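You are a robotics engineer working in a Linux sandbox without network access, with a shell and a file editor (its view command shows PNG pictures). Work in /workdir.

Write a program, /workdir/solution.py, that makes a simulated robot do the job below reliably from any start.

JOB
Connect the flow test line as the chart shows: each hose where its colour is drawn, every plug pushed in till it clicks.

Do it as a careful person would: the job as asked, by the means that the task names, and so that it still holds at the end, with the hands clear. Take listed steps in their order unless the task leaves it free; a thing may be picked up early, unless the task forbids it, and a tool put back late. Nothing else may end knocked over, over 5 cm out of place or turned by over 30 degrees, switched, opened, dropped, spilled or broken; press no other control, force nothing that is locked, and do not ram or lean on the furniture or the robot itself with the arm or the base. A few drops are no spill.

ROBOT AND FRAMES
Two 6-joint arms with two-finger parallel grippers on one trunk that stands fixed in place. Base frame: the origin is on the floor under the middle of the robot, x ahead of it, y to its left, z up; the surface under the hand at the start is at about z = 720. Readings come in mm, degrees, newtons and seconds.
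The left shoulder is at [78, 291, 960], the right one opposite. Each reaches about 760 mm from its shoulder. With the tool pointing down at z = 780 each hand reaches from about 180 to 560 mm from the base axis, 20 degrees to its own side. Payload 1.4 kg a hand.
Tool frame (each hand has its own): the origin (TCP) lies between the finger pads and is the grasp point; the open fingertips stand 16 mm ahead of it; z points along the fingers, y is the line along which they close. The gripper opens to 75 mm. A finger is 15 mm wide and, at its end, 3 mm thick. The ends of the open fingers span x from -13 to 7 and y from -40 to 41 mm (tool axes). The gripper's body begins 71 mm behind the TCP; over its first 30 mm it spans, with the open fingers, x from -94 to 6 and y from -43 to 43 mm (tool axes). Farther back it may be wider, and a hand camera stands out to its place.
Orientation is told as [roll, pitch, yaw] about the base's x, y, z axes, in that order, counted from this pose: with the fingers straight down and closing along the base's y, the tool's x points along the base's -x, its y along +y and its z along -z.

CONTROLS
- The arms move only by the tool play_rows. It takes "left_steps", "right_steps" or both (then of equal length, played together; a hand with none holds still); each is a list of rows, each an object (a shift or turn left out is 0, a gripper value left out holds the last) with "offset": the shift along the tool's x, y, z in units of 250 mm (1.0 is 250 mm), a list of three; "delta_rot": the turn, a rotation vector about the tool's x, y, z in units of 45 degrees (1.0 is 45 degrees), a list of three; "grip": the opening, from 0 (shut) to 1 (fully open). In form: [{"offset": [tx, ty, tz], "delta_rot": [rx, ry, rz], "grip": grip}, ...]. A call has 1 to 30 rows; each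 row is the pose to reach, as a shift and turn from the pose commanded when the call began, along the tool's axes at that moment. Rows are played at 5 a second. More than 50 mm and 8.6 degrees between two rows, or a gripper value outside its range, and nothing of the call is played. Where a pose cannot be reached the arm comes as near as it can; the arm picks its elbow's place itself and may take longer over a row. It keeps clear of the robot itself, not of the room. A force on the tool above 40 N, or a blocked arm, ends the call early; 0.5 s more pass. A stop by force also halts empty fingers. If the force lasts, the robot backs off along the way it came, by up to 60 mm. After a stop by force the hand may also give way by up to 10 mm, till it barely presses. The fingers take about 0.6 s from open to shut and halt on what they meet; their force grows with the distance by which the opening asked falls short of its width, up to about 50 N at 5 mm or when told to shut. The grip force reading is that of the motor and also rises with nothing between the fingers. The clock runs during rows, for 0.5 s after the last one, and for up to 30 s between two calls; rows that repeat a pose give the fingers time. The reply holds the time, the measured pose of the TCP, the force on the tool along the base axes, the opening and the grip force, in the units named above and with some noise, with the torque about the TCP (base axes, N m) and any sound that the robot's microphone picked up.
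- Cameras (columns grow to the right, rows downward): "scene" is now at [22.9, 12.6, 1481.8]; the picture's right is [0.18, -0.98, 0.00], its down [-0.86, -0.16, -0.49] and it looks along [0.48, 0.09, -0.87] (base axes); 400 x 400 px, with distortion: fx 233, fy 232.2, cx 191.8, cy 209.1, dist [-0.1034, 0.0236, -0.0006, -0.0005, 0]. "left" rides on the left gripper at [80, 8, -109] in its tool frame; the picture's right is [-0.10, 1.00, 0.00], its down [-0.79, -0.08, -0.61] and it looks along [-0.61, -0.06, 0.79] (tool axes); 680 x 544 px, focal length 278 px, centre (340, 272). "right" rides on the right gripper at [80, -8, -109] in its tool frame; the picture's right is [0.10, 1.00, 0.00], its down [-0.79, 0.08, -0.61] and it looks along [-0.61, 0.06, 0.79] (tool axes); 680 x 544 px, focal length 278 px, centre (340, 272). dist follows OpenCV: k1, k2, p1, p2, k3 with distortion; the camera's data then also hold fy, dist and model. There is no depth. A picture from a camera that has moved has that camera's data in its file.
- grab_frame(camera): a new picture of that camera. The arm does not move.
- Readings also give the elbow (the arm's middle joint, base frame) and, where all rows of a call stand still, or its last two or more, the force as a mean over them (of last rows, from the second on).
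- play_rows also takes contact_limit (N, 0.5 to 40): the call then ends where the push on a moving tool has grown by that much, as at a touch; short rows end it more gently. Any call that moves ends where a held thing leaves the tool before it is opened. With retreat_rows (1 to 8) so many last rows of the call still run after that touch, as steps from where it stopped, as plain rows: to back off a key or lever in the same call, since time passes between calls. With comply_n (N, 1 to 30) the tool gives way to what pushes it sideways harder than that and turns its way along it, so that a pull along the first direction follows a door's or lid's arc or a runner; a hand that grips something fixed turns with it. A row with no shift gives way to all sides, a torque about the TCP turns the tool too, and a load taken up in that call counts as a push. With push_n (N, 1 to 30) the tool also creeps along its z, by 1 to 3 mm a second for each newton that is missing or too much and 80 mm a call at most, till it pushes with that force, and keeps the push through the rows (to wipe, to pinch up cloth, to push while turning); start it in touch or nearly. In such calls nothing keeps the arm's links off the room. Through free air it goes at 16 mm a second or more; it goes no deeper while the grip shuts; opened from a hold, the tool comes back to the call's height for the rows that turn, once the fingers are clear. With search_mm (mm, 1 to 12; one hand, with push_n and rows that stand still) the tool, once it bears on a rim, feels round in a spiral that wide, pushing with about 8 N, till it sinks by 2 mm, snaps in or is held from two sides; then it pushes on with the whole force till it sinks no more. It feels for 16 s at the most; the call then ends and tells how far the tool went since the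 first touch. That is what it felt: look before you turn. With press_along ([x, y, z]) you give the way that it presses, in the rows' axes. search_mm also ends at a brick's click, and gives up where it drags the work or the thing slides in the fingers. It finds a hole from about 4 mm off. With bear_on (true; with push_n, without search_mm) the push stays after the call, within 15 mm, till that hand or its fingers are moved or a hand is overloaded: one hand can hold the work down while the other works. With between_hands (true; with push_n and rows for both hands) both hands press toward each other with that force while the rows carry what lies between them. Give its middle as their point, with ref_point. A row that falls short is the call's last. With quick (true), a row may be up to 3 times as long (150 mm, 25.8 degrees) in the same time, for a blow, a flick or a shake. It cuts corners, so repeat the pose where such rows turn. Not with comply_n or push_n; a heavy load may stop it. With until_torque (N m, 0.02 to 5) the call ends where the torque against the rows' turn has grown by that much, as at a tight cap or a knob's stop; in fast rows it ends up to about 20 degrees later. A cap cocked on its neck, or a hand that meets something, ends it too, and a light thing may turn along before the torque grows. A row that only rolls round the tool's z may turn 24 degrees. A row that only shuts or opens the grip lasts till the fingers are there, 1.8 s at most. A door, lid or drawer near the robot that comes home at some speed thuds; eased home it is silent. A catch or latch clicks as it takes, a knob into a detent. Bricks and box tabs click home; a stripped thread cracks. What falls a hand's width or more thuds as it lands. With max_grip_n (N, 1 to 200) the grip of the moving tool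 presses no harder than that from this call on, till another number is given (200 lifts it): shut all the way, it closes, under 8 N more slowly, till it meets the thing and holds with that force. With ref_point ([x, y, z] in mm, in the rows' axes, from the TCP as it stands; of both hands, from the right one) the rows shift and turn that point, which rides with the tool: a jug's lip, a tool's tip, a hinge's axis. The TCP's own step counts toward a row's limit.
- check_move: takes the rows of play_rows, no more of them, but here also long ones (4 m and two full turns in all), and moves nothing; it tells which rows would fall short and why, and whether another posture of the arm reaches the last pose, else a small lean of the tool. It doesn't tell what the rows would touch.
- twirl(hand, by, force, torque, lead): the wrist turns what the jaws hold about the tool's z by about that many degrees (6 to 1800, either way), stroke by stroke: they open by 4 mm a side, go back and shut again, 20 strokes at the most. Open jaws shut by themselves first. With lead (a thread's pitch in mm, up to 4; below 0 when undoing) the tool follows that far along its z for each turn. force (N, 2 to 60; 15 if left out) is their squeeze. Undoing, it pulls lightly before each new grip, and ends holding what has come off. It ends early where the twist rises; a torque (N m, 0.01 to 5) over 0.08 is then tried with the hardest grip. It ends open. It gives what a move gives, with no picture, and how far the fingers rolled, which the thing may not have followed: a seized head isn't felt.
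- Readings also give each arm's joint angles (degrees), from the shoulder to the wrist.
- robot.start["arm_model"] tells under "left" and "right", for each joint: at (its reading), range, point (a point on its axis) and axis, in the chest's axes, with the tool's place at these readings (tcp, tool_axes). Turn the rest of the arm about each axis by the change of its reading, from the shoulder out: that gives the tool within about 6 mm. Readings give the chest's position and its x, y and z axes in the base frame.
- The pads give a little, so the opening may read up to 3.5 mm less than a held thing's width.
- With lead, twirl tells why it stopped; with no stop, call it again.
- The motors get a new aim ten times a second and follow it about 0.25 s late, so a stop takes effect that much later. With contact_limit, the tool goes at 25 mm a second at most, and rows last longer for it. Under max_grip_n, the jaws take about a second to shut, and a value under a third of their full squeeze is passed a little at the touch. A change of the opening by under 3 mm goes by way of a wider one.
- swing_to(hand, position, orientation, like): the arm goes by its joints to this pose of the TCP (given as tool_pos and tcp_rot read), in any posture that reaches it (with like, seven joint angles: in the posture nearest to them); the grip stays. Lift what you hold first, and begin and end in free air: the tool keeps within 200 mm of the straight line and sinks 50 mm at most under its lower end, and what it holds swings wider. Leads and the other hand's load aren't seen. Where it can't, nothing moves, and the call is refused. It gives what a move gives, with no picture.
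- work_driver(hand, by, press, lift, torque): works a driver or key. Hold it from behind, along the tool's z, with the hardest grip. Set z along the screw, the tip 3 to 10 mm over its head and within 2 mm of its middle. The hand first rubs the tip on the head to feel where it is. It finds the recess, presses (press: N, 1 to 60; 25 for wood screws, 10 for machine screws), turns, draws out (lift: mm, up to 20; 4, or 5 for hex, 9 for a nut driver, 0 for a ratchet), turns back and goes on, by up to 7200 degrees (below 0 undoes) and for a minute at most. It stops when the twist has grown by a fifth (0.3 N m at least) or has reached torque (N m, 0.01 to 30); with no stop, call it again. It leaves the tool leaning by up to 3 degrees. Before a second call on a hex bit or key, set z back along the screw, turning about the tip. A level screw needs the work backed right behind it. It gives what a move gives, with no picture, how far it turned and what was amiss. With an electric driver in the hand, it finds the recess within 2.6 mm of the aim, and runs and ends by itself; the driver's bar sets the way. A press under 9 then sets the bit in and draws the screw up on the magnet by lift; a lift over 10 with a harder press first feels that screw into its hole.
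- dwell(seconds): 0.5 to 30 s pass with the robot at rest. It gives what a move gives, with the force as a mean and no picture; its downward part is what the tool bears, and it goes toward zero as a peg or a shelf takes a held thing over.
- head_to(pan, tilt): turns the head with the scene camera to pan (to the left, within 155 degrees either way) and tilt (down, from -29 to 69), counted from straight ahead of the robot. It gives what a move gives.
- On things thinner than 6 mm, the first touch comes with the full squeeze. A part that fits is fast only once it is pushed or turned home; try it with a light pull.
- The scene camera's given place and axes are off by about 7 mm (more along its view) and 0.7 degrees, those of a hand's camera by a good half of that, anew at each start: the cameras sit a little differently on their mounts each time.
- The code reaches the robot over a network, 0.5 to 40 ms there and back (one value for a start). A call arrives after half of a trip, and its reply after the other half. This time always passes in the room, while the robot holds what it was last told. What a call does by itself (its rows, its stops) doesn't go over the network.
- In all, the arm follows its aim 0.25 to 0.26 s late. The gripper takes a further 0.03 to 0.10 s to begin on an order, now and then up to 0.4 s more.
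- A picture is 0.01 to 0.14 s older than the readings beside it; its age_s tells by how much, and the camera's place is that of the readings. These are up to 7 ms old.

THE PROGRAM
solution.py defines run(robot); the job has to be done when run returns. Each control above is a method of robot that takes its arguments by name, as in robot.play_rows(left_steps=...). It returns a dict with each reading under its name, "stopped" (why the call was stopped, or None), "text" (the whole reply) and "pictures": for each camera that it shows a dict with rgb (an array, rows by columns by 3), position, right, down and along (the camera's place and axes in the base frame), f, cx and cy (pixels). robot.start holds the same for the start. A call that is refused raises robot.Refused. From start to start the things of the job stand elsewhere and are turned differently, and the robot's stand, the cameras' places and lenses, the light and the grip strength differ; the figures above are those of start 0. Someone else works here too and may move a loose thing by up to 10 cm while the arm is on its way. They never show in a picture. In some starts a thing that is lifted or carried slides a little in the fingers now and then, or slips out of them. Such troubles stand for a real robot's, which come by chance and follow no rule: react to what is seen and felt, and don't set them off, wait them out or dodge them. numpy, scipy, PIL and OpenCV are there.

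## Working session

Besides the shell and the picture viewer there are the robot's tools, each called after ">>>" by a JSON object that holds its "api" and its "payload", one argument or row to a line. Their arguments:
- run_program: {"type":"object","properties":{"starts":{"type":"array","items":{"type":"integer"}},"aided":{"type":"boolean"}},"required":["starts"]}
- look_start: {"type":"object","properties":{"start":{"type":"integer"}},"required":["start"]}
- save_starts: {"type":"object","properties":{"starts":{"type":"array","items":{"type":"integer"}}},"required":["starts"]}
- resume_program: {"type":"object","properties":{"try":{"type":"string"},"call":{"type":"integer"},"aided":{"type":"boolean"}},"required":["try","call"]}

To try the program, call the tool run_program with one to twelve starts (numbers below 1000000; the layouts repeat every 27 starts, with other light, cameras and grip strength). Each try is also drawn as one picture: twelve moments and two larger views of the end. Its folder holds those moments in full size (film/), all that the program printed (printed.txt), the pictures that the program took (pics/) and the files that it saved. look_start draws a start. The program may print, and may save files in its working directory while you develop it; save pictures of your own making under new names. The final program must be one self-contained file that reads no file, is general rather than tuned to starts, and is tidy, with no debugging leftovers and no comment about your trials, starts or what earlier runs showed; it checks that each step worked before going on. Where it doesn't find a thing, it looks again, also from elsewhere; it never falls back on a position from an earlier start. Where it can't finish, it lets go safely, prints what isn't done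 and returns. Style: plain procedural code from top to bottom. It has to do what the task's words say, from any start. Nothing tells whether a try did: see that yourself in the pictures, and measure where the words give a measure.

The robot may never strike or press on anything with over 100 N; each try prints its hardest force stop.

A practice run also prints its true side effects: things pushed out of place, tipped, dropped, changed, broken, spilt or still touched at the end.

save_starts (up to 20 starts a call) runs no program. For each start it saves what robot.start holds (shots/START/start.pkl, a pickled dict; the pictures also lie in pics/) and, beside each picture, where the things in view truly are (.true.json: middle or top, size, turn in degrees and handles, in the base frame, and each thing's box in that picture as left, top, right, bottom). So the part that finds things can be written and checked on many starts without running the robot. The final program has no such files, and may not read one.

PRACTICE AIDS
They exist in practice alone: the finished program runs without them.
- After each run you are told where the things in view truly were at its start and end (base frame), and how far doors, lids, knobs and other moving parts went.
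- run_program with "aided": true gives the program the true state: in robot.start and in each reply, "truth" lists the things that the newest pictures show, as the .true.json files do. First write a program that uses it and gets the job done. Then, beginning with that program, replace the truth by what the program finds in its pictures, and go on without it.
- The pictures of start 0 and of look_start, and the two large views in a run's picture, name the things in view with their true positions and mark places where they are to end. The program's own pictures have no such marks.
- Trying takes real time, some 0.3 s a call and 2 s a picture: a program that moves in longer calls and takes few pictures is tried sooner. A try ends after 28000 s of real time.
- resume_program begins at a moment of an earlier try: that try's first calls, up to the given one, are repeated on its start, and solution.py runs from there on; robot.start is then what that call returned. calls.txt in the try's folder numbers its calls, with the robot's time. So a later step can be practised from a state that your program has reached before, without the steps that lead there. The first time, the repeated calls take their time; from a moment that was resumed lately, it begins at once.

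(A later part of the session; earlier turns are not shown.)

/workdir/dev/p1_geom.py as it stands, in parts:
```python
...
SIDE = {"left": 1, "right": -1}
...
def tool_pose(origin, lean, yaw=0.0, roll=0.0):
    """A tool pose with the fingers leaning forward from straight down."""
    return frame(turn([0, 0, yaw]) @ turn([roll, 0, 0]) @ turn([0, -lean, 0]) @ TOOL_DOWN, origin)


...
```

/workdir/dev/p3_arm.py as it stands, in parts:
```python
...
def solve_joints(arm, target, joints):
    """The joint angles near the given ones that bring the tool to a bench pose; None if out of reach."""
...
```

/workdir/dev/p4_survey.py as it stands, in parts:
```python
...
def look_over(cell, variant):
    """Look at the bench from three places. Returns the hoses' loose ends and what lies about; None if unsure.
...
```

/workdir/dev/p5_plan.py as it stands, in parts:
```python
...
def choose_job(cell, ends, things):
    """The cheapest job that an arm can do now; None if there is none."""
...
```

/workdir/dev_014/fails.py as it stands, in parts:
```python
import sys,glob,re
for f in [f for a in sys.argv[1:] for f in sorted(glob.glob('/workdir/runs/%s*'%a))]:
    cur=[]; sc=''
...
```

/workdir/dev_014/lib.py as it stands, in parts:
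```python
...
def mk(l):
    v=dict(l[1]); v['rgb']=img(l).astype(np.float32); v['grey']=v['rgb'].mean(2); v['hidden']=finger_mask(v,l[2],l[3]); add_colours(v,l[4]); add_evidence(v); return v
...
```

>>> {"api": "run_program", "payload": {
  "starts": [42,43,45,49,53,777,1080,1099,2003,9001,31337,123456]
}}

```text
start 42: the program ran to its end; ended at 647 s after 390 calls; force stops 0; side effects: none; picture: runs/016_start42/film.png
truly, at the start (base frame, mm): red hose middle [303.0, 141.0, 724.0]; red hose plug middle [397.0, 187.0, 727.0], turned -80.0 degrees; red hose plug middle [406.0, 132.0, 727.0], turned -80.0 degrees; yellow hose middle [289.0, -22.0, 724.0]; yellow hose plug middle [392.0, -4.0, 727.0], turned -95.0 degrees; yellow hose plug middle [387.0, -59.0, 727.0], turned -95.0 degrees; blue hose middle [350.0, 253.0, 724.0]; blue hose plug middle [436.0, 313.0, 727.0], turned -70.0 degrees; blue hose plug middle [454.0, 261.0, 727.0], turned -70.0 degrees; green hose middle [372.0, 65.0, 724.0]; green hose plug middle [474.0, 89.0, 727.0], turned -92.0 degrees; green hose plug middle [471.0, 33.0, 727.0], turned -92.0 degrees; valve knob middle [345.0, 415.0, 730.0], turned -90.0 degrees; rotameter head middle [435.0, 440.0, 737.0], turned -90.0 degrees; guard sleeve middle [545.0, 430.0, 785.0], turned -90.0 degrees; seal hood middle [345.0, 570.0, 730.0], turned -90.0 degrees
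truly, at the end (base frame, mm): red hose middle [424.0, 234.0, 750.0]; red hose plug middle [502.0, 150.0, 760.0], turned -93.0 degrees; red hose plug middle [502.0, 304.0, 760.0], turned -89.0 degrees; yellow hose middle [466.0, 195.0, 747.0]; yellow hose plug middle [502.0, 244.0, 761.0], turned -90.0 degrees; yellow hose plug middle [499.0, 107.0, 760.0], turned -96.0 degrees; blue hose middle [423.0, 132.0, 743.0]; blue hose plug middle [501.0, 55.0, 761.0], turned -94.0 degrees; blue hose plug middle [502.0, 199.0, 760.0], turned -88.0 degrees; green hose middle [410.0, -24.0, 746.0]; green hose plug middle [502.0, -55.0, 760.0], turned -90.0 degrees; green hose plug middle [502.0, 10.0, 760.0], turned -89.0 degrees; valve knob middle [345.0, 415.0, 730.0], turned -90.0 degrees; rotameter head middle [435.0, 440.0, 737.0], turned -90.0 degrees; seal hood middle [345.0, 570.0, 730.0], turned -90.0 degrees; guard sleeve middle [545.0, 430.0, 785.0], turned -90.0 degrees

start 43: the program ran to its end; ended at 572 s after 353 calls; force stops 0; side effects: none; picture: runs/016_start43/film.png
truly, at the start (base frame, mm): red hose middle [245.0, 133.0, 726.0]; red hose plug middle [346.0, 144.0, 728.0], turned -101.0 degrees; red hose plug middle [343.0, 104.0, 728.0], turned -92.0 degrees; yellow hose middle [309.0, -101.0, 724.0]; yellow hose plug middle [405.0, -60.0, 727.0], turned -82.0 degrees; yellow hose plug middle [413.0, -116.0, 727.0], turned -82.0 degrees; blue hose middle [267.0, 209.0, 724.0]; blue hose plug middle [363.0, 250.0, 727.0], turned -82.0 degrees; blue hose plug middle [370.0, 194.0, 727.0], turned -82.0 degrees; green hose middle [304.0, 104.0, 724.0]; green hose plug middle [411.0, 92.0, 727.0], turned -113.0 degrees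; green hose plug middle [382.0, 36.0, 727.0], turned -113.0 degrees; valve knob middle [295.0, 365.0, 730.0], turned -90.0 degrees; rotameter head middle [385.0, 390.0, 737.0], turned -90.0 degrees; guard sleeve middle [495.0, 380.0, 785.0], turned -90.0 degrees; seal hood middle [295.0, 520.0, 730.0], turned -90.0 degrees
truly, at the end (base frame, mm): red hose middle [373.0, 177.0, 750.0]; red hose plug middle [452.0, 99.0, 760.0], turned -92.0 degrees; red hose plug middle [452.0, 255.0, 760.0], turned -89.0 degrees; yellow hose middle [378.0, 141.0, 748.0]; yellow hose plug middle [452.0, 194.0, 760.0], turned -89.0 degrees; yellow hose plug middle [451.0, 56.0, 760.0], turned -94.0 degrees; blue hose middle [374.0, 76.0, 742.0]; blue hose plug middle [451.0, 4.0, 759.0], turned -93.0 degrees; blue hose plug middle [452.0, 149.0, 760.0], turned -87.0 degrees; green hose middle [353.0, -73.0, 742.0]; green hose plug middle [451.0, -40.0, 759.0], turned -90.0 degrees; green hose plug middle [452.0, -105.0, 760.0], turned -90.0 degrees; rotameter head middle [385.0, 390.0, 737.0], turned -90.0 degrees; valve knob middle [295.0, 365.0, 730.0], turned -90.0 degrees; seal hood middle [295.0, 520.0, 730.0], turned -90.0 degrees; guard sleeve middle [495.0, 380.0, 785.0], turned -90.0 degrees

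start 45: the program ran to its end; ended at 775 s after 563 calls; force stops 2, the hardest at 40 N; side effects: none; picture: runs/016_start45/film.png
truly, at the start (base frame, mm): red hose middle [268.0, 149.0, 724.0]; red hose plug middle [372.0, 152.0, 727.0], turned -104.0 degrees; red hose plug middle [359.0, 98.0, 727.0], turned -104.0 degrees; yellow hose middle [234.0, -107.0, 724.0]; yellow hose plug middle [331.0, -69.0, 727.0], turned -84.0 degrees; yellow hose plug middle [337.0, -124.0, 727.0], turned -84.0 degrees; blue hose middle [318.0, 239.0, 724.0]; blue hose plug middle [419.0, 263.0, 727.0], turned -92.0 degrees; blue hose plug middle [417.0, 207.0, 727.0], turned -92.0 degrees; green hose middle [312.0, 11.0, 724.0]; green hose plug middle [417.0, 18.0, 727.0], turned -102.0 degrees; green hose plug middle [405.0, -37.0, 727.0], turned -102.0 degrees; valve knob middle [295.0, 365.0, 730.0], turned -90.0 degrees; rotameter head middle [385.0, 390.0, 737.0], turned -90.0 degrees; guard sleeve middle [495.0, 380.0, 785.0], turned -90.0 degrees; poppet middle [475.0, -285.0, 731.0], turned -90.0 degrees
truly, at the end (base frame, mm): red hose middle [357.0, 179.0, 747.0]; red hose plug middle [452.0, 254.0, 760.0], turned -89.0 degrees; red hose plug middle [451.0, 100.0, 760.0], turned -94.0 degrees; yellow hose middle [370.0, 126.0, 749.0]; yellow hose plug middle [451.0, 56.0, 760.0], turned -95.0 degrees; yellow hose plug middle [450.0, 193.0, 760.0], turned -86.0 degrees; blue hose middle [372.0, 79.0, 745.0]; blue hose plug middle [451.0, 5.0, 760.0], turned -94.0 degrees; blue hose plug middle [451.0, 148.0, 760.0], turned -86.0 degrees; green hose middle [352.0, -67.0, 740.0]; green hose plug middle [450.0, -40.0, 759.0],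 turned -92.0 degrees; green hose plug middle [451.0, -104.0, 760.0], turned -93.0 degrees; rotameter head middle [385.0, 390.0, 737.0], turned -90.0 degrees; valve knob middle [295.0, 365.0, 730.0], turned -90.0 degrees; guard sleeve middle [495.0, 380.0, 785.0], turned -90.0 degrees; seal hood middle [295.0, 520.0, 730.0], turned -90.0 degrees

start 49: the program ran to its end; ended at 401 s after 305 calls; force stops 0; side effects: none; picture: runs/016_start49/film.png
truly, at the start (base frame, mm): red hose middle [310.0, 58.0, 724.0]; red hose plug middle [409.0, 89.0, 727.0], turned -89.0 degrees; red hose plug middle [411.0, 33.0, 727.0], turned -89.0 degrees; yellow hose middle [298.0, -177.0, 724.0]; yellow hose plug middle [384.0, -118.0, 727.0], turned -71.0 degrees; yellow hose plug middle [403.0, -171.0, 727.0], turned -71.0 degrees; blue hose middle [284.0, 155.0, 724.0]; blue hose plug middle [384.0, 185.0, 727.0], turned -89.0 degrees; blue hose plug middle [385.0, 129.0, 727.0], turned -89.0 degrees; green hose middle [313.0, -60.0, 724.0]; green hose plug middle [409.0, -21.0, 727.0], turned -83.0 degrees; green hose plug middle [416.0, -76.0, 727.0], turned -83.0 degrees; valve knob middle [345.0, 315.0, 730.0], turned -90.0 degrees; rotameter head middle [435.0, 340.0, 737.0], turned -90.0 degrees; guard sleeve middle [545.0, 330.0, 785.0], turned -90.0 degrees; seal hood middle [345.0, 470.0, 730.0], turned -90.0 degrees
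truly, at the end (base frame, mm): red hose middle [408.0, 126.0, 744.0]; red hose plug middle [501.0, 204.0, 759.0], turned -88.0 degrees; red hose plug middle [502.0, 49.0, 760.0], turned -91.0 degrees; yellow hose middle [421.0, 71.0, 749.0]; yellow hose plug middle [502.0, 5.0, 760.0], turned -91.0 degrees; yellow hose plug middle [502.0, 143.0, 760.0], turned -89.0 degrees; blue hose middle [423.0, 28.0, 745.0]; blue hose plug middle [501.0, -46.0, 760.0], turned -92.0 degrees; green hose middle [411.0, -131.0, 742.0]; green hose plug middle [501.0, -155.0, 759.0], turned -92.0 degrees; green hose plug middle [502.0, -91.0, 760.0], turned -89.0 degrees; seal hood middle [345.0, 470.0, 730.0], turned -90.0 degrees; valve knob middle [345.0, 315.0, 730.0], turned -90.0 degrees; rotameter head middle [435.0, 340.0, 737.0], turned -90.0 degrees; float rest middle [350.0, 545.0, 732.0], turned -90.0 degrees; rotameter foot middle [460.0, 546.0, 745.0], turned -90.0 degrees

start 53: the program ran to its end; ended at 569 s after 429 calls; force stops 1, the hardest at 40 N; side effects: none; picture: runs/016_start53/film.png
truly, at the start (base frame, mm): red hose middle [301.0, 150.0, 724.0]; red hose plug middle [405.0, 143.0, 727.0], turned -109.0 degrees; red hose plug middle [387.0, 91.0, 727.0], turned -109.0 degrees; yellow hose middle [247.0, -39.0, 724.0]; yellow hose plug middle [347.0, -71.0, 727.0], turned -123.0 degrees; yellow hose plug middle [316.0, -118.0, 727.0], turned -123.0 degrees; blue hose middle [321.0, 250.0, 724.0]; blue hose plug middle [425.0, 264.0, 727.0], turned -98.0 degrees; blue hose plug middle [417.0, 209.0, 727.0], turned -98.0 degrees; green hose middle [301.0, 52.0, 724.0]; green hose plug middle [405.0, 39.0, 727.0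], turned -112.0 degrees; green hose plug middle [384.0, -12.0, 727.0], turned -112.0 degrees; valve knob middle [295.0, 365.0, 730.0], turned -90.0 degrees; rotameter head middle [385.0, 390.0, 737.0], turned -90.0 degrees; guard sleeve middle [495.0, 380.0, 785.0], turned -90.0 degrees; seal hood middle [295.0, 520.0, 730.0], turned -90.0 degrees
truly, at the end (base frame, mm): red hose middle [357.0, 177.0, 743.0]; red hose plug middle [451.0, 254.0, 760.0], turned -86.0 degrees; red hose plug middle [451.0, 100.0, 759.0], turned -94.0 degrees; yellow hose middle [356.0, 125.0, 744.0]; yellow hose plug middle [452.0, 194.0, 759.0], turned -90.0 degrees; yellow hose plug middle [452.0, 55.0, 760.0], turned -91.0 degrees; blue hose middle [369.0, 80.0, 747.0]; blue hose plug middle [451.0, 5.0, 760.0], turned -93.0 degrees; blue hose plug middle [450.0, 148.0, 760.0], turned -85.0 degrees; green hose middle [360.0, -76.0, 745.0]; green hose plug middle [452.0, -105.0, 760.0], turned -90.0 degrees; green hose plug middle [452.0, -40.0, 760.0], turned -89.0 degrees; valve knob middle [295.0, 365.0, 730.0], turned -90.0 degrees; rotameter head middle [385.0, 390.0, 737.0], turned -90.0 degrees; seal hood middle [295.0, 520.0, 730.0], turned -90.0 degrees; guard sleeve middle [495.0, 380.0, 785.0], turned -90.0 degrees

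start 777: the program ran to its end; ended at 432 s after 332 calls; force stops 0; side effects: none; picture: runs/016_start777/film.png
truly, at the start (base frame, mm): red hose middle [292.0, -61.0, 724.0]; red hose plug middle [379.0, -2.0, 727.0], turned -72.0 degrees; red hose plug middle [396.0, -55.0, 727.0], turned -71.0 degrees; yellow hose middle [231.0, -277.0, 725.0]; yellow hose plug middle [301.0, -200.0, 727.0], turned -58.0 degrees; yellow hose plug middle [332.0, -248.0, 728.0], turned -60.0 degrees; blue hose middle [273.0, 86.0, 724.0]; blue hose plug middle [377.0, 102.0, 727.0], turned -97.0 degrees; blue hose plug middle [370.0, 47.0, 727.0], turned -97.0 degrees; green hose middle [323.0, -248.0, 724.0]; green hose plug middle [395.0, -172.0, 727.0], turned -59.0 degrees; green hose plug middle [424.0, -220.0, 727.0], turned -59.0 degrees; valve knob middle [295.0, 215.0, 730.0], turned -90.0 degrees; rotameter head middle [385.0, 240.0, 737.0], turned -90.0 degrees; guard sleeve middle [495.0, 230.0, 785.0], turned -90.0 degrees; poppet middle [475.0, -435.0, 731.0], turned -90.0 degrees
truly, at the end (base frame, mm): red hose middle [358.0, 26.0, 742.0]; red hose plug middle [451.0, 104.0, 759.0], turned -89.0 degrees; red hose plug middle [452.0, -51.0, 760.0], turned -92.0 degrees; yellow hose middle [356.0, -27.0, 741.0]; yellow hose plug middle [452.0, 44.0, 759.0], turned -90.0 degrees; yellow hose plug middle [452.0, -95.0, 759.0], turned -90.0 degrees; blue hose middle [372.0, -71.0, 745.0]; blue hose plug middle [451.0, -145.0, 760.0], turned -93.0 degrees; blue hose plug middle [452.0, -1.0, 760.0], turned -88.0 degrees; green hose middle [353.0, -223.0, 741.0]; green hose plug middle [451.0, -190.0, 759.0], turned -90.0 degrees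; green hose plug middle [451.0, -255.0, 759.0], turned -90.0 degrees; seal hood middle [295.0, 370.0, 730.0], turned -90.0 degrees; float rest middle [300.0, 445.0, 732.0], turned -90.0 degrees; rotameter foot middle [410.0, 446.0, 745.0], turned -90.0 degrees; poppet middle [475.0, -435.0, 731.0], turned -90.0 degrees

start 1080: the program ran to its end; ended at 425 s after 317 calls; force stops 0; side effects: none; picture: runs/016_start1080/film.png
truly, at the start (base frame, mm): red hose middle [320.0, 65.0, 727.0]; red hose plug middle [397.0, 124.0, 727.0], turned 136.0 degrees; red hose plug middle [413.0, 84.0, 729.0], turned 91.0 degrees; yellow hose middle [335.0, -124.0, 724.0]; yellow hose plug middle [419.0, -62.0, 727.0], turned -69.0 degrees; yellow hose plug middle [439.0, -115.0, 727.0], turned -69.0 degrees; blue hose middle [317.0, 229.0, 724.0]; blue hose plug middle [417.0, 268.0, 727.0], turned -80.0 degrees; blue hose plug middle [415.0, 220.0, 727.0], turned -78.0 degrees; green hose middle [324.0, -3.0, 724.0]; green hose plug middle [422.0, 33.0, 727.0], turned -85.0 degrees; green hose plug middle [427.0, -22.0, 727.0], turned -85.0 degrees; valve knob middle [345.0, 365.0, 730.0], turned -90.0 degrees; rotameter head middle [435.0, 390.0, 737.0], turned -90.0 degrees; guard sleeve middle [545.0, 380.0, 785.0], turned -90.0 degrees; poppet middle [525.0, -285.0, 731.0], turned -90.0 degrees
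truly, at the end (base frame, mm): red hose middle [420.0, 176.0, 753.0]; red hose plug middle [502.0, 254.0, 760.0], turned 93.0 degrees; red hose plug middle [502.0, 99.0, 760.0], turned 88.0 degrees; yellow hose middle [421.0, 124.0, 746.0]; yellow hose plug middle [501.0, 56.0, 759.0], turned -93.0 degrees; yellow hose plug middle [502.0, 194.0, 760.0], turned -89.0 degrees; blue hose middle [429.0, 69.0, 747.0]; blue hose plug middle [502.0, 149.0, 760.0], turned -87.0 degrees; blue hose plug middle [501.0, 4.0, 761.0], turned -91.0 degrees; green hose middle [411.0, -80.0, 741.0]; green hose plug middle [501.0, -105.0, 759.0], turned -91.0 degrees; green hose plug middle [502.0, -41.0, 760.0], turned -89.0 degrees; valve knob middle [345.0, 365.0, 730.0], turned -90.0 degrees; rotameter head middle [435.0, 390.0, 737.0], turned -90.0 degrees; seal hood middle [345.0, 520.0, 730.0], turned -90.0 degrees; guard sleeve middle [545.0, 380.0, 785.0], turned -90.0 degrees

start 1099: the program ran to its end; ended at 447 s after 350 calls; force stops 0; side effects: none; picture: runs/016_start1099/film.png
truly, at the start (base frame, mm): red hose middle [336.0, 28.0, 725.0]; red hose plug middle [431.0, 84.0, 727.0], turned -75.0 degrees; red hose plug middle [439.0, 0.0, 727.0], turned -88.0 degrees; yellow hose middle [349.0, -76.0, 724.0]; yellow hose plug middle [449.0, -106.0, 727.0], turned -122.0 degrees; yellow hose plug middle [419.0, -154.0, 727.0], turned -123.0 degrees; blue hose middle [395.0, 233.0, 724.0]; blue hose plug middle [495.0, 205.0, 727.0], turned -121.0 degrees; blue hose plug middle [467.0, 158.0, 727.0], turned -121.0 degrees; green hose middle [293.0, -33.0, 726.0]; green hose plug middle [386.0, 24.0, 727.0], turned -73.0 degrees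; green hose plug middle [396.0, -48.0, 728.0], turned -80.0 degrees; seal hood middle [345.0, 470.0, 730.0], turned -90.0 degrees; float rest middle [350.0, 545.0, 732.0], turned -90.0 degrees; valve knob middle [345.0, 315.0, 730.0], turned -90.0 degrees; rotameter foot middle [460.0, 546.0, 745.0], turned -90.0 degrees
truly, at the end (base frame, mm): red hose middle [422.0, 131.0, 751.0]; red hose plug middle [502.0, 50.0, 760.0], turned -93.0 degrees; red hose plug middle [502.0, 205.0, 760.0], turned -89.0 degrees; yellow hose middle [421.0, 73.0, 749.0]; yellow hose plug middle [502.0, 5.0, 760.0], turned -91.0 degrees; yellow hose plug middle [502.0, 144.0, 760.0], turned -89.0 degrees; blue hose middle [423.0, 31.0, 743.0]; blue hose plug middle [501.0, -45.0, 759.0], turned -93.0 degrees; blue hose plug middle [501.0, 99.0, 759.0], turned -88.0 degrees; green hose middle [403.0, -126.0, 751.0]; green hose plug middle [502.0, -155.0, 759.0], turned 91.0 degrees; green hose plug middle [501.0, -89.0, 760.0], turned 88.0 degrees; seal hood middle [345.0, 470.0, 730.0], turned -90.0 degrees; valve knob middle [345.0, 315.0, 730.0], turned -90.0 degrees; rotameter head middle [435.0, 340.0, 737.0], turned -90.0 degrees; rotameter foot middle [460.0, 546.0, 745.0], turned -90.0 degrees

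start 2003: the program ran to its end; ended at 446 s after 333 calls; force stops 0; side effects: none; picture: runs/016_start2003/film.png
truly, at the start (base frame, mm): red hose middle [334.0, 143.0, 724.0]; red hose plug middle [437.0, 163.0, 727.0], turned -95.0 degrees; red hose plug middle [432.0, 107.0, 727.0], turned -95.0 degrees; yellow hose middle [352.0, -42.0, 726.0]; yellow hose plug middle [456.0, -60.0, 727.0], turned -115.0 degrees; yellow hose plug middle [428.0, -115.0, 727.0], turned -117.0 degrees; blue hose middle [264.0, 169.0, 726.0]; blue hose plug middle [364.0, 192.0, 727.0], turned -92.0 degrees; blue hose plug middle [364.0, 151.0, 728.0], turned -85.0 degrees; green hose middle [313.0, 22.0, 725.0]; green hose plug middle [399.0, 58.0, 729.0], turned 123.0 degrees; green hose plug middle [410.0, 6.0, 728.0], turned 72.0 degrees; valve knob middle [345.0, 365.0, 730.0], turned -90.0 degrees; rotameter head middle [435.0, 390.0, 737.0], turned -90.0 degrees; guard sleeve middle [545.0, 380.0, 785.0], turned -90.0 degrees; poppet middle [525.0, -285.0, 731.0], turned -90.0 degrees
truly, at the end (base frame, mm): red hose middle [408.0, 174.0, 740.0]; red hose plug middle [501.0, 254.0, 759.0], turned -86.0 degrees; red hose plug middle [502.0, 99.0, 760.0], turned -90.0 degrees; yellow hose middle [422.0, 124.0, 744.0]; yellow hose plug middle [502.0, 56.0, 760.0], turned -92.0 degrees; yellow hose plug middle [502.0, 194.0, 760.0], turned -88.0 degrees; blue hose middle [422.0, 78.0, 751.0]; blue hose plug middle [502.0, 5.0, 760.0], turned -92.0 degrees; blue hose plug middle [502.0, 150.0, 760.0], turned -89.0 degrees; green hose middle [409.0, -83.0, 750.0]; green hose plug middle [500.0, -41.0, 759.0], turned 93.0 degrees; green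 hose plug middle [502.0, -105.0, 760.0], turned 89.0 degrees; valve knob middle [345.0, 365.0, 730.0], turned -90.0 degrees; rotameter head middle [435.0, 390.0, 737.0], turned -90.0 degrees; seal hood middle [345.0, 520.0, 730.0], turned -90.0 degrees; float rest middle [350.0, 595.0, 732.0], turned -90.0 degrees

start 9001: the program ran to its end; ended at 466 s after 296 calls; force stops 0; side effects: none; picture: runs/016_start9001/film.png
truly, at the start (base frame, mm): red hose middle [326.0, 135.0, 724.0]; red hose plug middle [422.0, 169.0, 727.0], turned -95.0 degrees; red hose plug middle [417.0, 114.0, 727.0], turned -95.0 degrees; yellow hose middle [272.0, -8.0, 724.0]; yellow hose plug middle [378.0, 16.0, 727.0], turned -90.0 degrees; yellow hose plug middle [367.0, -43.0, 728.0], turned -93.0 degrees; blue hose middle [252.0, 193.0, 723.0]; blue hose plug middle [356.0, 185.0, 727.0], turned -110.0 degrees; blue hose plug middle [336.0, 132.0, 728.0], turned -110.0 degrees; green hose middle [367.0, -53.0, 724.0]; green hose plug middle [466.0, -20.0, 727.0], turned -88.0 degrees; green hose plug middle [469.0, -76.0, 727.0], turned -87.0 degrees; valve knob middle [345.0, 365.0, 730.0], turned -90.0 degrees; rotameter head middle [435.0, 390.0, 737.0], turned -90.0 degrees; guard sleeve middle [545.0, 380.0, 785.0], turned -90.0 degrees; poppet middle [525.0, -285.0, 731.0], turned -90.0 degrees
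truly, at the end (base frame, mm): red hose middle [413.0, 160.0, 747.0]; red hose plug middle [501.0, 254.0, 760.0], turned -86.0 degrees; red hose plug middle [502.0, 99.0, 760.0], turned -91.0 degrees; yellow hose middle [423.0, 131.0, 754.0]; yellow hose plug middle [502.0, 55.0, 760.0], turned -92.0 degrees; yellow hose plug middle [502.0, 193.0, 760.0], turned -88.0 degrees; blue hose middle [423.0, 83.0, 747.0]; blue hose plug middle [502.0, 5.0, 760.0], turned -93.0 degrees; blue hose plug middle [502.0, 150.0, 760.0], turned -89.0 degrees; green hose middle [403.0, -73.0, 741.0]; green hose plug middle [502.0, -40.0, 759.0], turned -90.0 degrees; green hose plug middle [502.0, -105.0, 760.0], turned -90.0 degrees; valve knob middle [345.0, 365.0, 730.0], turned -90.0 degrees; rotameter head middle [435.0, 390.0, 737.0], turned -90.0 degrees; seal hood middle [345.0, 520.0, 730.0], turned -90.0 degrees; guard sleeve middle [545.0, 380.0, 785.0], turned -90.0 degrees

start 31337: the program ran to its end; ended at 565 s after 402 calls; force stops 0; side effects: none; picture: runs/016_start31337/film.png
truly, at the start (base frame, mm): red hose middle [344.0, 40.0, 724.0]; red hose plug middle [447.0, 49.0, 727.0], turned -97.0 degrees; red hose plug middle [440.0, 20.0, 727.0], turned -87.0 degrees; yellow hose middle [355.0, -153.0, 724.0]; yellow hose plug middle [460.0, -149.0, 727.0], turned -103.0 degrees; yellow hose plug middle [446.0, -204.0, 727.0], turned -103.0 degrees; blue hose middle [318.0, 127.0, 724.0]; blue hose plug middle [420.0, 149.0, 727.0], turned -94.0 degrees; blue hose plug middle [416.0, 93.0, 727.0], turned -94.0 degrees; green hose middle [360.0, -54.0, 724.0]; green hose plug middle [460.0, -55.0, 727.0], turned -108.0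 degrees; green hose plug middle [455.0, -105.0, 727.0], turned -105.0 degrees; valve knob middle [345.0, 265.0, 730.0], turned -90.0 degrees; rotameter head middle [435.0, 290.0, 737.0], turned -90.0 degrees; guard sleeve middle [545.0, 280.0, 785.0], turned -90.0 degrees; seal hood middle [345.0, 420.0, 730.0], turned -90.0 degrees
truly, at the end (base frame, mm): red hose middle [407.0, 72.0, 746.0]; red hose plug middle [501.0, 154.0, 759.0], turned -87.0 degrees; red hose plug middle [502.0, -1.0, 760.0], turned -90.0 degrees; yellow hose middle [422.0, 19.0, 745.0]; yellow hose plug middle [502.0, -45.0, 760.0], turned -92.0 degrees; yellow hose plug middle [502.0, 93.0, 760.0], turned -89.0 degrees; blue hose middle [414.0, -10.0, 757.0]; blue hose plug middle [501.0, -95.0, 759.0], turned -93.0 degrees; blue hose plug middle [502.0, 50.0, 760.0], turned -91.0 degrees; green hose middle [412.0, -181.0, 746.0]; green hose plug middle [502.0, -205.0, 760.0], turned -90.0 degrees; green hose plug middle [501.0, -141.0, 760.0], turned -89.0 degrees; seal hood middle [345.0, 420.0, 730.0], turned -90.0 degrees; valve knob middle [345.0, 265.0, 730.0], turned -90.0 degrees; rotameter head middle [435.0, 290.0, 737.0], turned -90.0 degrees; rotameter foot middle [460.0, 496.0, 745.0], turned -90.0 degrees

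start 123456: the program did not end by itself; ended at 60 s after 51 calls; force stops 0; side effects: none; picture: runs/016_start123456/film.png
truly, at the start (base frame, mm): red hose middle [299.0, 7.0, 724.0]; red hose plug middle [393.0, 52.0, 727.0], turned -80.0 degrees; red hose plug middle [403.0, -3.0, 727.0], turned -80.0 degrees; yellow hose middle [286.0, -216.0, 724.0]; yellow hose plug middle [366.0, -150.0, 727.0], turned -66.0 degrees; yellow hose plug middle [389.0, -201.0, 727.0], turned -66.0 degrees; blue hose middle [367.0, 152.0, 724.0]; blue hose plug middle [471.0, 158.0, 727.0], turned -102.0 degrees; blue hose plug middle [459.0, 103.0, 727.0], turned -102.0 degrees; green hose middle [299.0, -77.0, 724.0]; green hose plug middle [398.0, -43.0, 727.0], turned -86.0 degrees; green hose plug middle [401.0, -99.0, 727.0], turned -86.0 degrees; seal hood middle [345.0, 420.0, 730.0], turned -90.0 degrees; float rest middle [350.0, 495.0, 732.0], turned -90.0 degrees; rotameter foot middle [460.0, 496.0, 745.0], turned -90.0 degrees; valve knob middle [345.0, 265.0, 730.0], turned -90.0 degrees
truly, at the end (base frame, mm): red hose middle [299.0, 7.0, 724.0]; red hose plug middle [393.0, 52.0, 727.0], turned -80.0 degrees; red hose plug middle [403.0, -3.0, 727.0], turned -80.0 degrees; yellow hose middle [286.0, -216.0, 724.0]; yellow hose plug middle [366.0, -150.0, 727.0], turned -66.0 degrees; yellow hose plug middle [389.0, -201.0, 727.0], turned -66.0 degrees; blue hose middle [390.0, 77.0, 734.0]; blue hose plug middle [469.0, 152.0, 728.0], turned -68.0 degrees; blue hose plug middle [501.0, 50.0, 759.0], turned -90.0 degrees; green hose middle [299.0, -77.0, 724.0]; green hose plug middle [398.0, -43.0, 727.0], turned -86.0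 degrees; green hose plug middle [401.0, -99.0, 727.0], turned -86.0 degrees; valve knob middle [345.0, 265.0, 730.0], turned -90.0 degrees; rotameter head middle [435.0, 290.0, 737.0], turned -90.0 degrees; guard sleeve middle [545.0, 280.0, 785.0], turned -90.0 degrees; poppet middle [525.0, -385.0, 731.0], turned -90.0 degrees
```

```bash
cd /workdir; ls -la runs/016_start123456 runs/016_start123456/pics | head -60; cat runs/016_start123456/printed.txt | tail -20; tail -8 runs/016_start123456/calls.txt | cut -c1-250; for d in runs/016_*; do echo $d $(wc -c < $d/printed.txt) $(ls $d/pics/*.png | wc -l); done
```

```text
runs/016_start123456:
total 1328
drwxr-xr-x  4 agent agent    4096 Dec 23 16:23 .
drwxr-xr-x 50 agent agent    4096 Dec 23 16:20 ..
-rw-r--r--  1 agent agent    1015 Jan  1  1970 calls.txt
drwxr-xr-x  2 agent agent    4096 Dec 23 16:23 film
-rw-r--r--  1 agent agent 1266345 Jan  1  1970 film.png
drwxr-xr-x  2 agent agent    4096 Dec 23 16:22 pics
-rw-r--r--  1 agent agent       0 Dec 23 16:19 printed.txt
-rw-r--r--  1 agent agent   67252 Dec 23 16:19 solution.py

runs/016_start123456/pics:
total 7052
drwxr-xr-x 2 agent agent   4096 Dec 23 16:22 .
drwxr-xr-x 4 agent agent   4096 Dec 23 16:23 ..
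-rw-r--r-- 1 agent agent    195 Jan  1  1970 000_left.json
-rw-r--r-- 1 agent agent 447095 Jan  1  1970 000_left.png
-rw-r--r-- 1 agent agent    196 Jan  1  1970 000_right.json
-rw-r--r-- 1 agent agent 466215 Jan  1  1970 000_right.png
-rw-r--r-- 1 agent agent    271 Jan  1  1970 000_scene.json
-rw-r--r-- 1 agent agent 256394 Jan  1  1970 000_scene.png
-rw-r--r-- 1 agent agent    194 Jan  1  1970 005_right.json
-rw-r--r-- 1 agent agent 508284 Jan  1  1970 005_right.png
-rw-r--r-- 1 agent agent    196 Jan  1  1970 008_right.json
-rw-r--r-- 1 agent agent 499570 Jan  1  1970 008_right.png
-rw-r--r-- 1 agent agent    194 Jan  1  1970 012_left.json
-rw-r--r-- 1 agent agent 460018 Jan  1  1970 012_left.png
-rw-r--r-- 1 agent agent    195 Jan  1  1970 014_left.json
-rw-r--r-- 1 agent agent 439913 Jan  1  1970 014_left.png
-rw-r--r-- 1 agent agent    195 Jan  1  1970 016_left.json
-rw-r--r-- 1 agent agent 430118 Jan  1  1970 016_left.png
-rw-r--r-- 1 agent agent    195 Jan  1  1970 021_left.json
-rw-r--r-- 1 agent agent 434735 Jan  1  1970 021_left.png
-rw-r--r-- 1 agent agent    196 Jan  1  1970 023_left.json
-rw-r--r-- 1 agent agent 462915 Jan  1  1970 023_left.png
-rw-r--r-- 1 agent agent    196 Jan  1  1970 026_right.json
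-rw-r--r-- 1 agent agent 482882 Jan  1  1970 026_right.png
-rw-r--r-- 1 agent agent    196 Jan  1  1970 030_left.json
-rw-r--r-- 1 agent agent 448175 Jan  1  1970 030_left.png
-rw-r--r-- 1 agent agent    192 Jan  1  1970 038_left.json
-rw-r--r-- 1 agent agent 439211 Jan  1  1970 038_left.png
-rw-r--r-- 1 agent agent    193 Jan  1  1970 042_left.json
-rw-r--r-- 1 agent agent 429467 Jan  1  1970 042_left.png
-rw-r--r-- 1 agent agent    194 Jan  1  1970 059_left.json
-rw-r--r-- 1 agent agent 445806 Jan  1  1970 059_left.png
-rw-r--r-- 1 agent agent    195 Jan  1  1970 061_left.json
-rw-r--r-- 1 agent agent 460166 Jan  1  1970 061_left.png
44 54.0 s play_rows
45 54.7 s play_rows
46 55.8 s play_rows
47 56.9 s play_rows
48 58.7 s play_rows
49 58.7 s grab_frame
50 60.4 s play_rows
51 60.4 s grab_frame
runs/016_start1080 0 67
runs/016_start1099 0 73
runs/016_start123456 0 16
runs/016_start2003 0 71
runs/016_start31337 0 77
runs/016_start42 0 83
runs/016_start43 0 69
runs/016_start45 0 99
runs/016_start49 0 63
runs/016_start53 0 91
runs/016_start777 0 71
runs/016_start9001 0 61
```

View /workdir/runs/016_start123456/film.png

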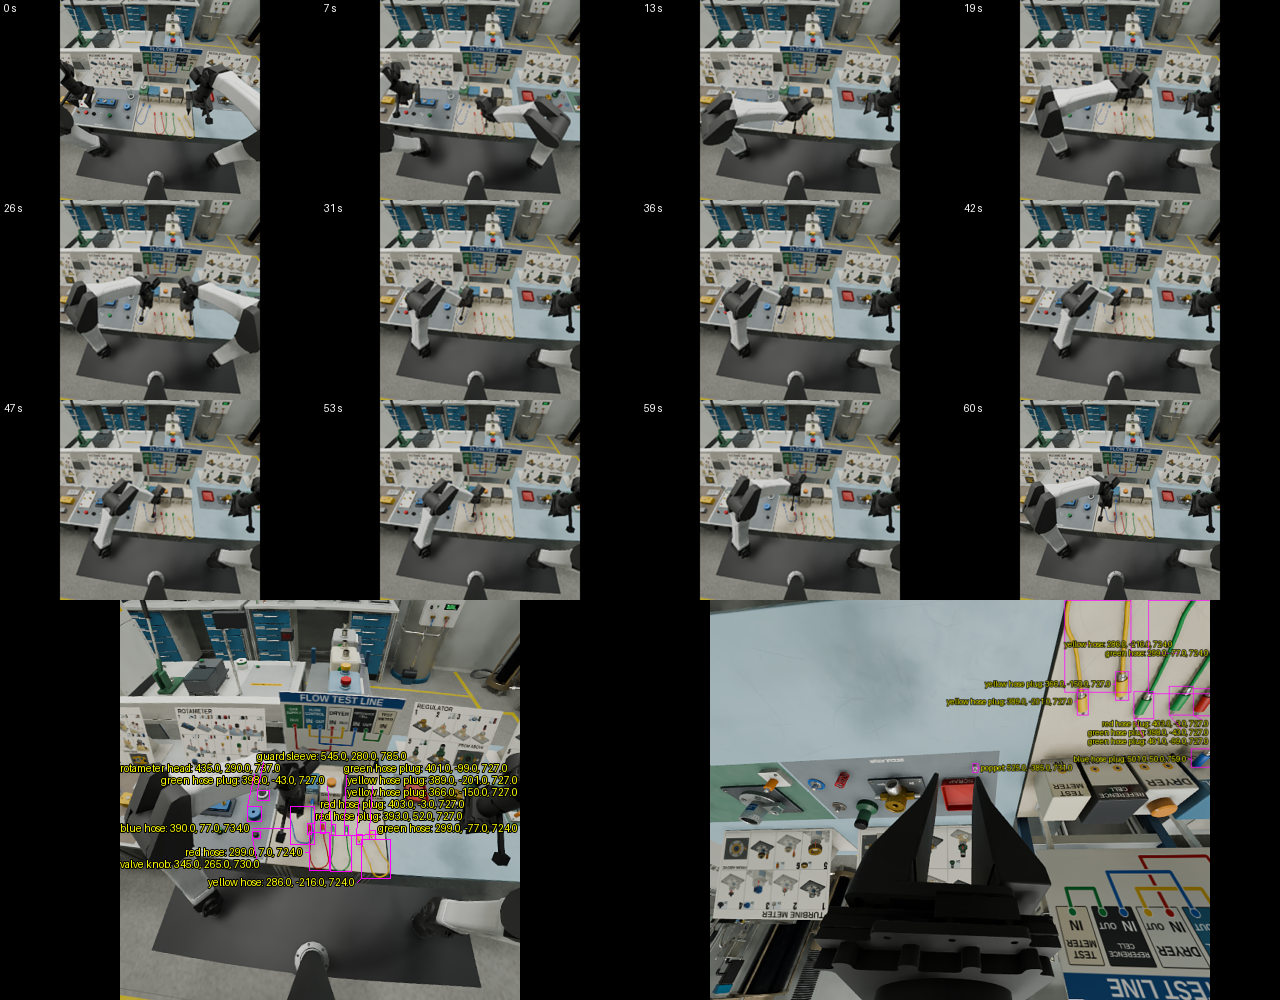

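```bash
cd /workdir; for s in 42 43 45 53 9001 31337; do echo == $s; awk '{t=$2; if (NR>1 && t-p>9) print $1, p, t, t-p, $4; p=t}' runs/016_start$s/calls.txt | tr '\n' ';'; echo; done
```

```text
== 42

== 43

== 45

== 53
33 43.2 53.3 10.1 play_rows;
== 9001

== 31337
17 20.8 30.7 9.9 play_rows;200 267.3 286.0 18.7 play_rows;280 389.9 399.2 9.3 play_rows;
```

```bash
cd /workdir; cat > dev/mem.py <<'E'
import resource
rss=lambda t:print(t,resource.getrusage(0).ru_maxrss//1024,'MB')
exec(open('/workdir/dev/lib.py').read()); rss('imports')
if not os.path.exists('/tmp/one.pkl'):
    L,M,S,H=pickle.load(open('runs/014_start29/log.pkl','rb')); n,cell,_,_=pickle.loads(S[0]); pickle.dump((L[n-3:n],cell),open('/tmp/one.pkl','wb')); sys.exit()
L,cell=pickle.load(open('/tmp/one.pkl','rb'))
for k in range(2):
    t=time.process_time(); V=[mk(l) for l in L]; rss('views %.2f'%(time.process_time()-t))
    travel=lambda *a:0; look=lambda *a:V.pop(0)
    t=time.process_time(); ends,things=look_over(cell,0); rss('look_over %.2f'%(time.process_time()-t)); t=time.process_time(); job=choose_job(cell,ends,things); rss('choose %.2f'%(time.process_time()-t))
print(np.array([e['plug'][:3,3] for e in ends]).ravel(),things.shape)
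E
python3 dev/mem.py; python3 dev/mem.py
cat > dev/ends.py <<'E'
import sys,glob,cv2,numpy as np
ims=[]
for d in [d for a in sys.argv[1:] for d in sorted(glob.glob('/workdir/runs/%s*'%a))]:
    f=sorted(glob.glob(d+'/pics/*.png'),key=lambda p:int(p.split('/')[-1].split('_')[0]))[-3]
    im=cv2.imread(f)[::-1,::-1][230:,90:590].astype(np.float32); im=np.clip(im*(175/np.percentile(im,80)),0,255).astype(np.uint8).copy()
    cv2.putText(im,d.split('start')[-1],(4,im.shape[0]-8),0,.7,(255,0,255),2); ims.append(im)
while len(ims)%3: ims.append(ims[0]*0)
cv2.imwrite('/workdir/pics/m.png',np.vstack([np.hstack(ims[k:k+3]) for k in range(0,len(ims),3)]))
E
python3 dev/ends.py 016
```

```text
imports 80 MB
imports 80 MB
views 0.36 210 MB
look_over 1.03 260 MB
choose 0.76 260 MB
views 0.36 260 MB
look_over 0.87 260 MB
choose 0.89 260 MB
[ -76.9   17.2  -32.1  -87.5   -7.6  -30.4  -99.  -152.2  -32.  -107.5 -207.6  -31.9  -78.4  -36.5  -32.2  -83.5  -92.3  -32.3  -87.2  162.2  -32.4  -76.4  107.1  -32.4] (3180, 5)
```

View /workdir/pics/m.png

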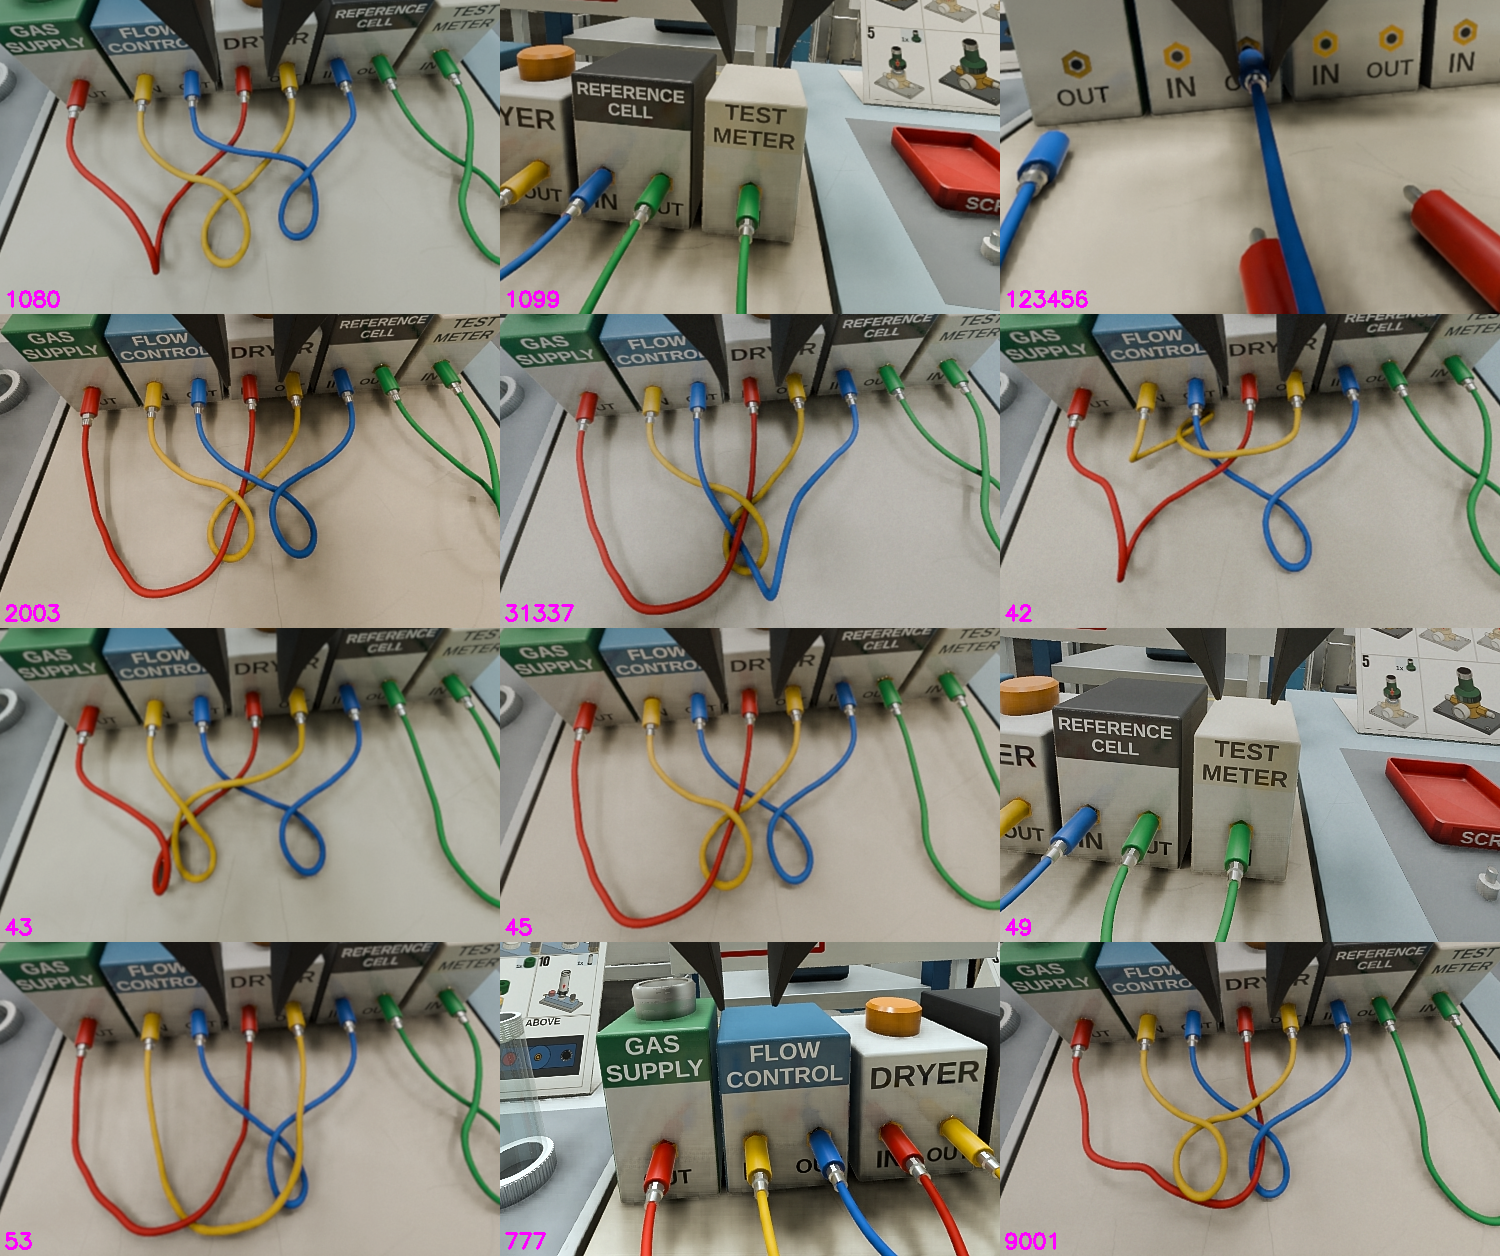

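```bash
cd /workdir; for s in 42 45 53 31337; do echo == $s; awk '{if ($4=="grab_frame") {printf "%d%s ", n, (w?"s"w:""); n=0; w=0} else {n++; if ($4=="swing_to") w++}}' runs/016_start$s/calls.txt; echo; done
python3 - <<'E'
exec(open('/workdir/dev/lib.py').read())
for f in sorted(glob.glob('runs/01[345]*')):
    S=pickle.load(open(f+'/log.pkl','rb'))[2]; cell=pickle.loads(S[2])[1]
    print(f[5:],-cell['arms'][0]['error'][:2].round(),[(a['hand'],[next((lean for lean in (3,9,15,21,27) if solve_joints(a,tool_pose([-75,25-y,125],lean),a['joints']) is not None),None) for y in (0,35,-35)],[int(solve_joints(a,tool_pose([x,y+120*SIDE[a['hand']],z],l),a['joints']) is not None) for x,y,z,l in ((-170, 0, 150, 15), (-185, 35, 190, 6), (-140, -35, 135, 24))]) for a in cell['arms']])
E
```

```text
== 42
4s2 1 2 1 1 3 1 1 2 7 2 12 1 1 2 8 2 13 1 1 2 7 2 14 1 1 2 10 2 13 1 1 2 7 2 12 1 1 2 8 1 1 2 10 2 16 1 1 2 10 2 14 1 1 2 8 1 1 2 8 1 1 2 8 1 1 2 5 1 1 2 9 1 1 2 8 2 15 1 1 
== 45
4s2 1 2 1 1 3 1 1 2 7 2 16s1 2 14s1 2 19s1 1 1 2 7 2 13s1 2 14s1 2 19s1 1 1 2 7 2 13s1 2 14 1 1 2 7 2 11 1 1 2 8 2 12 1 1 2 10 2 12 1 1 2 7 2 14 1 1 2 8 2 14 1 1 2 6s1 1 1 2 10 1 1 2 9 2 8 2 16 1 1 2 9 1 1 2 10 2 14s2 2 15s2 2 20s2 1 1 
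== 53
4s2 1 2 1 1 3 1 1 2 8 2 14 1 1 2 8 2 13 1 1 2 7 2 12 1 1 2 10 2 11 1 1 2 6 2 15 1 1 2 9 1 1 2 9 2 16s1 1 1 2 9 2 13 1 1 2 10s1 1 1 2 8 1 1 2 8 1 1 2 5 1 1 2 9 1 1 2 13s1 1 1 2 10 1 1 2 8 2 14 1 1 
== 31337
4s2 1 2 1 1 3 1 1 2 8 2 12 1 1 2 7 2 13 1 1 2 7 2 13 1 1 2 8 2 13 1 1 2 7 2 13 1 1 2 8 1 1 2 7 2 15s2 2 15s2 2 23s2 1 1 2 7 2 15 1 1 2 7 2 16 1 1 2 9 1 1 2 11 2 12 1 1 
013_start0 [523.  75.] [('left', [3, 3, 3], [1, 1, 1]), ('right', [27, 15, None], [1, 1, 1])]
013_start19 [519.  31.] [('left', [3, 3, 3], [1, 1, 1]), ('right', [21, 9, 27], [1, 1, 1])]
013_start20 [512. -76.] [('right', [3, 3, 3], [1, 1, 1]), ('left', [15, 21, 3], [1, 1, 1])]
013_start7 [515. -26.] [('left', [9, 15, 3], [1, 1, 1]), ('right', [9, 3, 15], [1, 1, 1])]
014_start29 [515. -28.] [('right', [3, 3, 15], [1, 1, 1]), ('left', [3, 9, 3], [1, 1, 1])]
014_start33 [457.  29.] [('left', [3, 3, 3], [1, 1, 1]), ('right', [3, 3, 9], [1, 1, 1])]
014_start38 [475.  25.] [('left', [3, 3, 3], [1, 1, 1]), ('right', [9, 3, 15], [1, 1, 1])]
014_start44 [511. -25.] [('left', [3, 9, 3], [1, 1, 1]), ('right', [9, 3, 15], [1, 1, 1])]
014_start48 [470. -77.] [('left', [9, 15, 3], [1, 1, 1]), ('right', [3, 3, 3], [1, 1, 1])]
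014_start50 [518. -22.] [('right', [9, 3, 15], [1, 1, 1]), ('left', [9, 15, 3], [1, 1, 1])]
014_start51 [443.  78.] [('left', [3, 3, 3], [1, 1, 1]), ('right', [15, 9, 27], [1, 1, 1])]
014_start52 [461.  75.] [('right', [15, 9, 27], [1, 1, 1]), ('left', [3, 3, 3], [1, 1, 1])]
015_start30 [448. -23.] [('left', [3, 3, 3], [1, 1, 1]), ('right', [3, 3, 3], [1, 1, 1])]
015_start32 [522.  75.] [('left', [3, 3, 3], [1, 1, 1]), ('right', [27, 21, None], [1, 1, 1])]
015_start35 [533.  77.] [('left', [3, 3, 3], [1, 1, 1]), ('right', [None, 21, None], [1, 1, 1])]
015_start36 [462.  77.] [('left', [3, 3, 3], [1, 1, 1]), ('right', [21, 9, None], [1, 1, 1])]
015_start37 [509.  77.] [('left', [3, 3, 3], [1, 1, 1]), ('right', [27, 15, None], [1, 1, 1])]
015_start39 [515. -26.] [('right', [9, 3, 15], [1, 1, 1]), ('left', [9, 15, 3], [1, 1, 1])]
015_start40 [475.  27.] [('left', [3, 3, 3], [1, 1, 1]), ('right', [3, 3, 15], [1, 1, 1])]
015_start41 [512. -24.] [('right', [9, 3, 15], [1, 1, 1]), ('left', [3, 9, 3], [1, 1, 1])]
```

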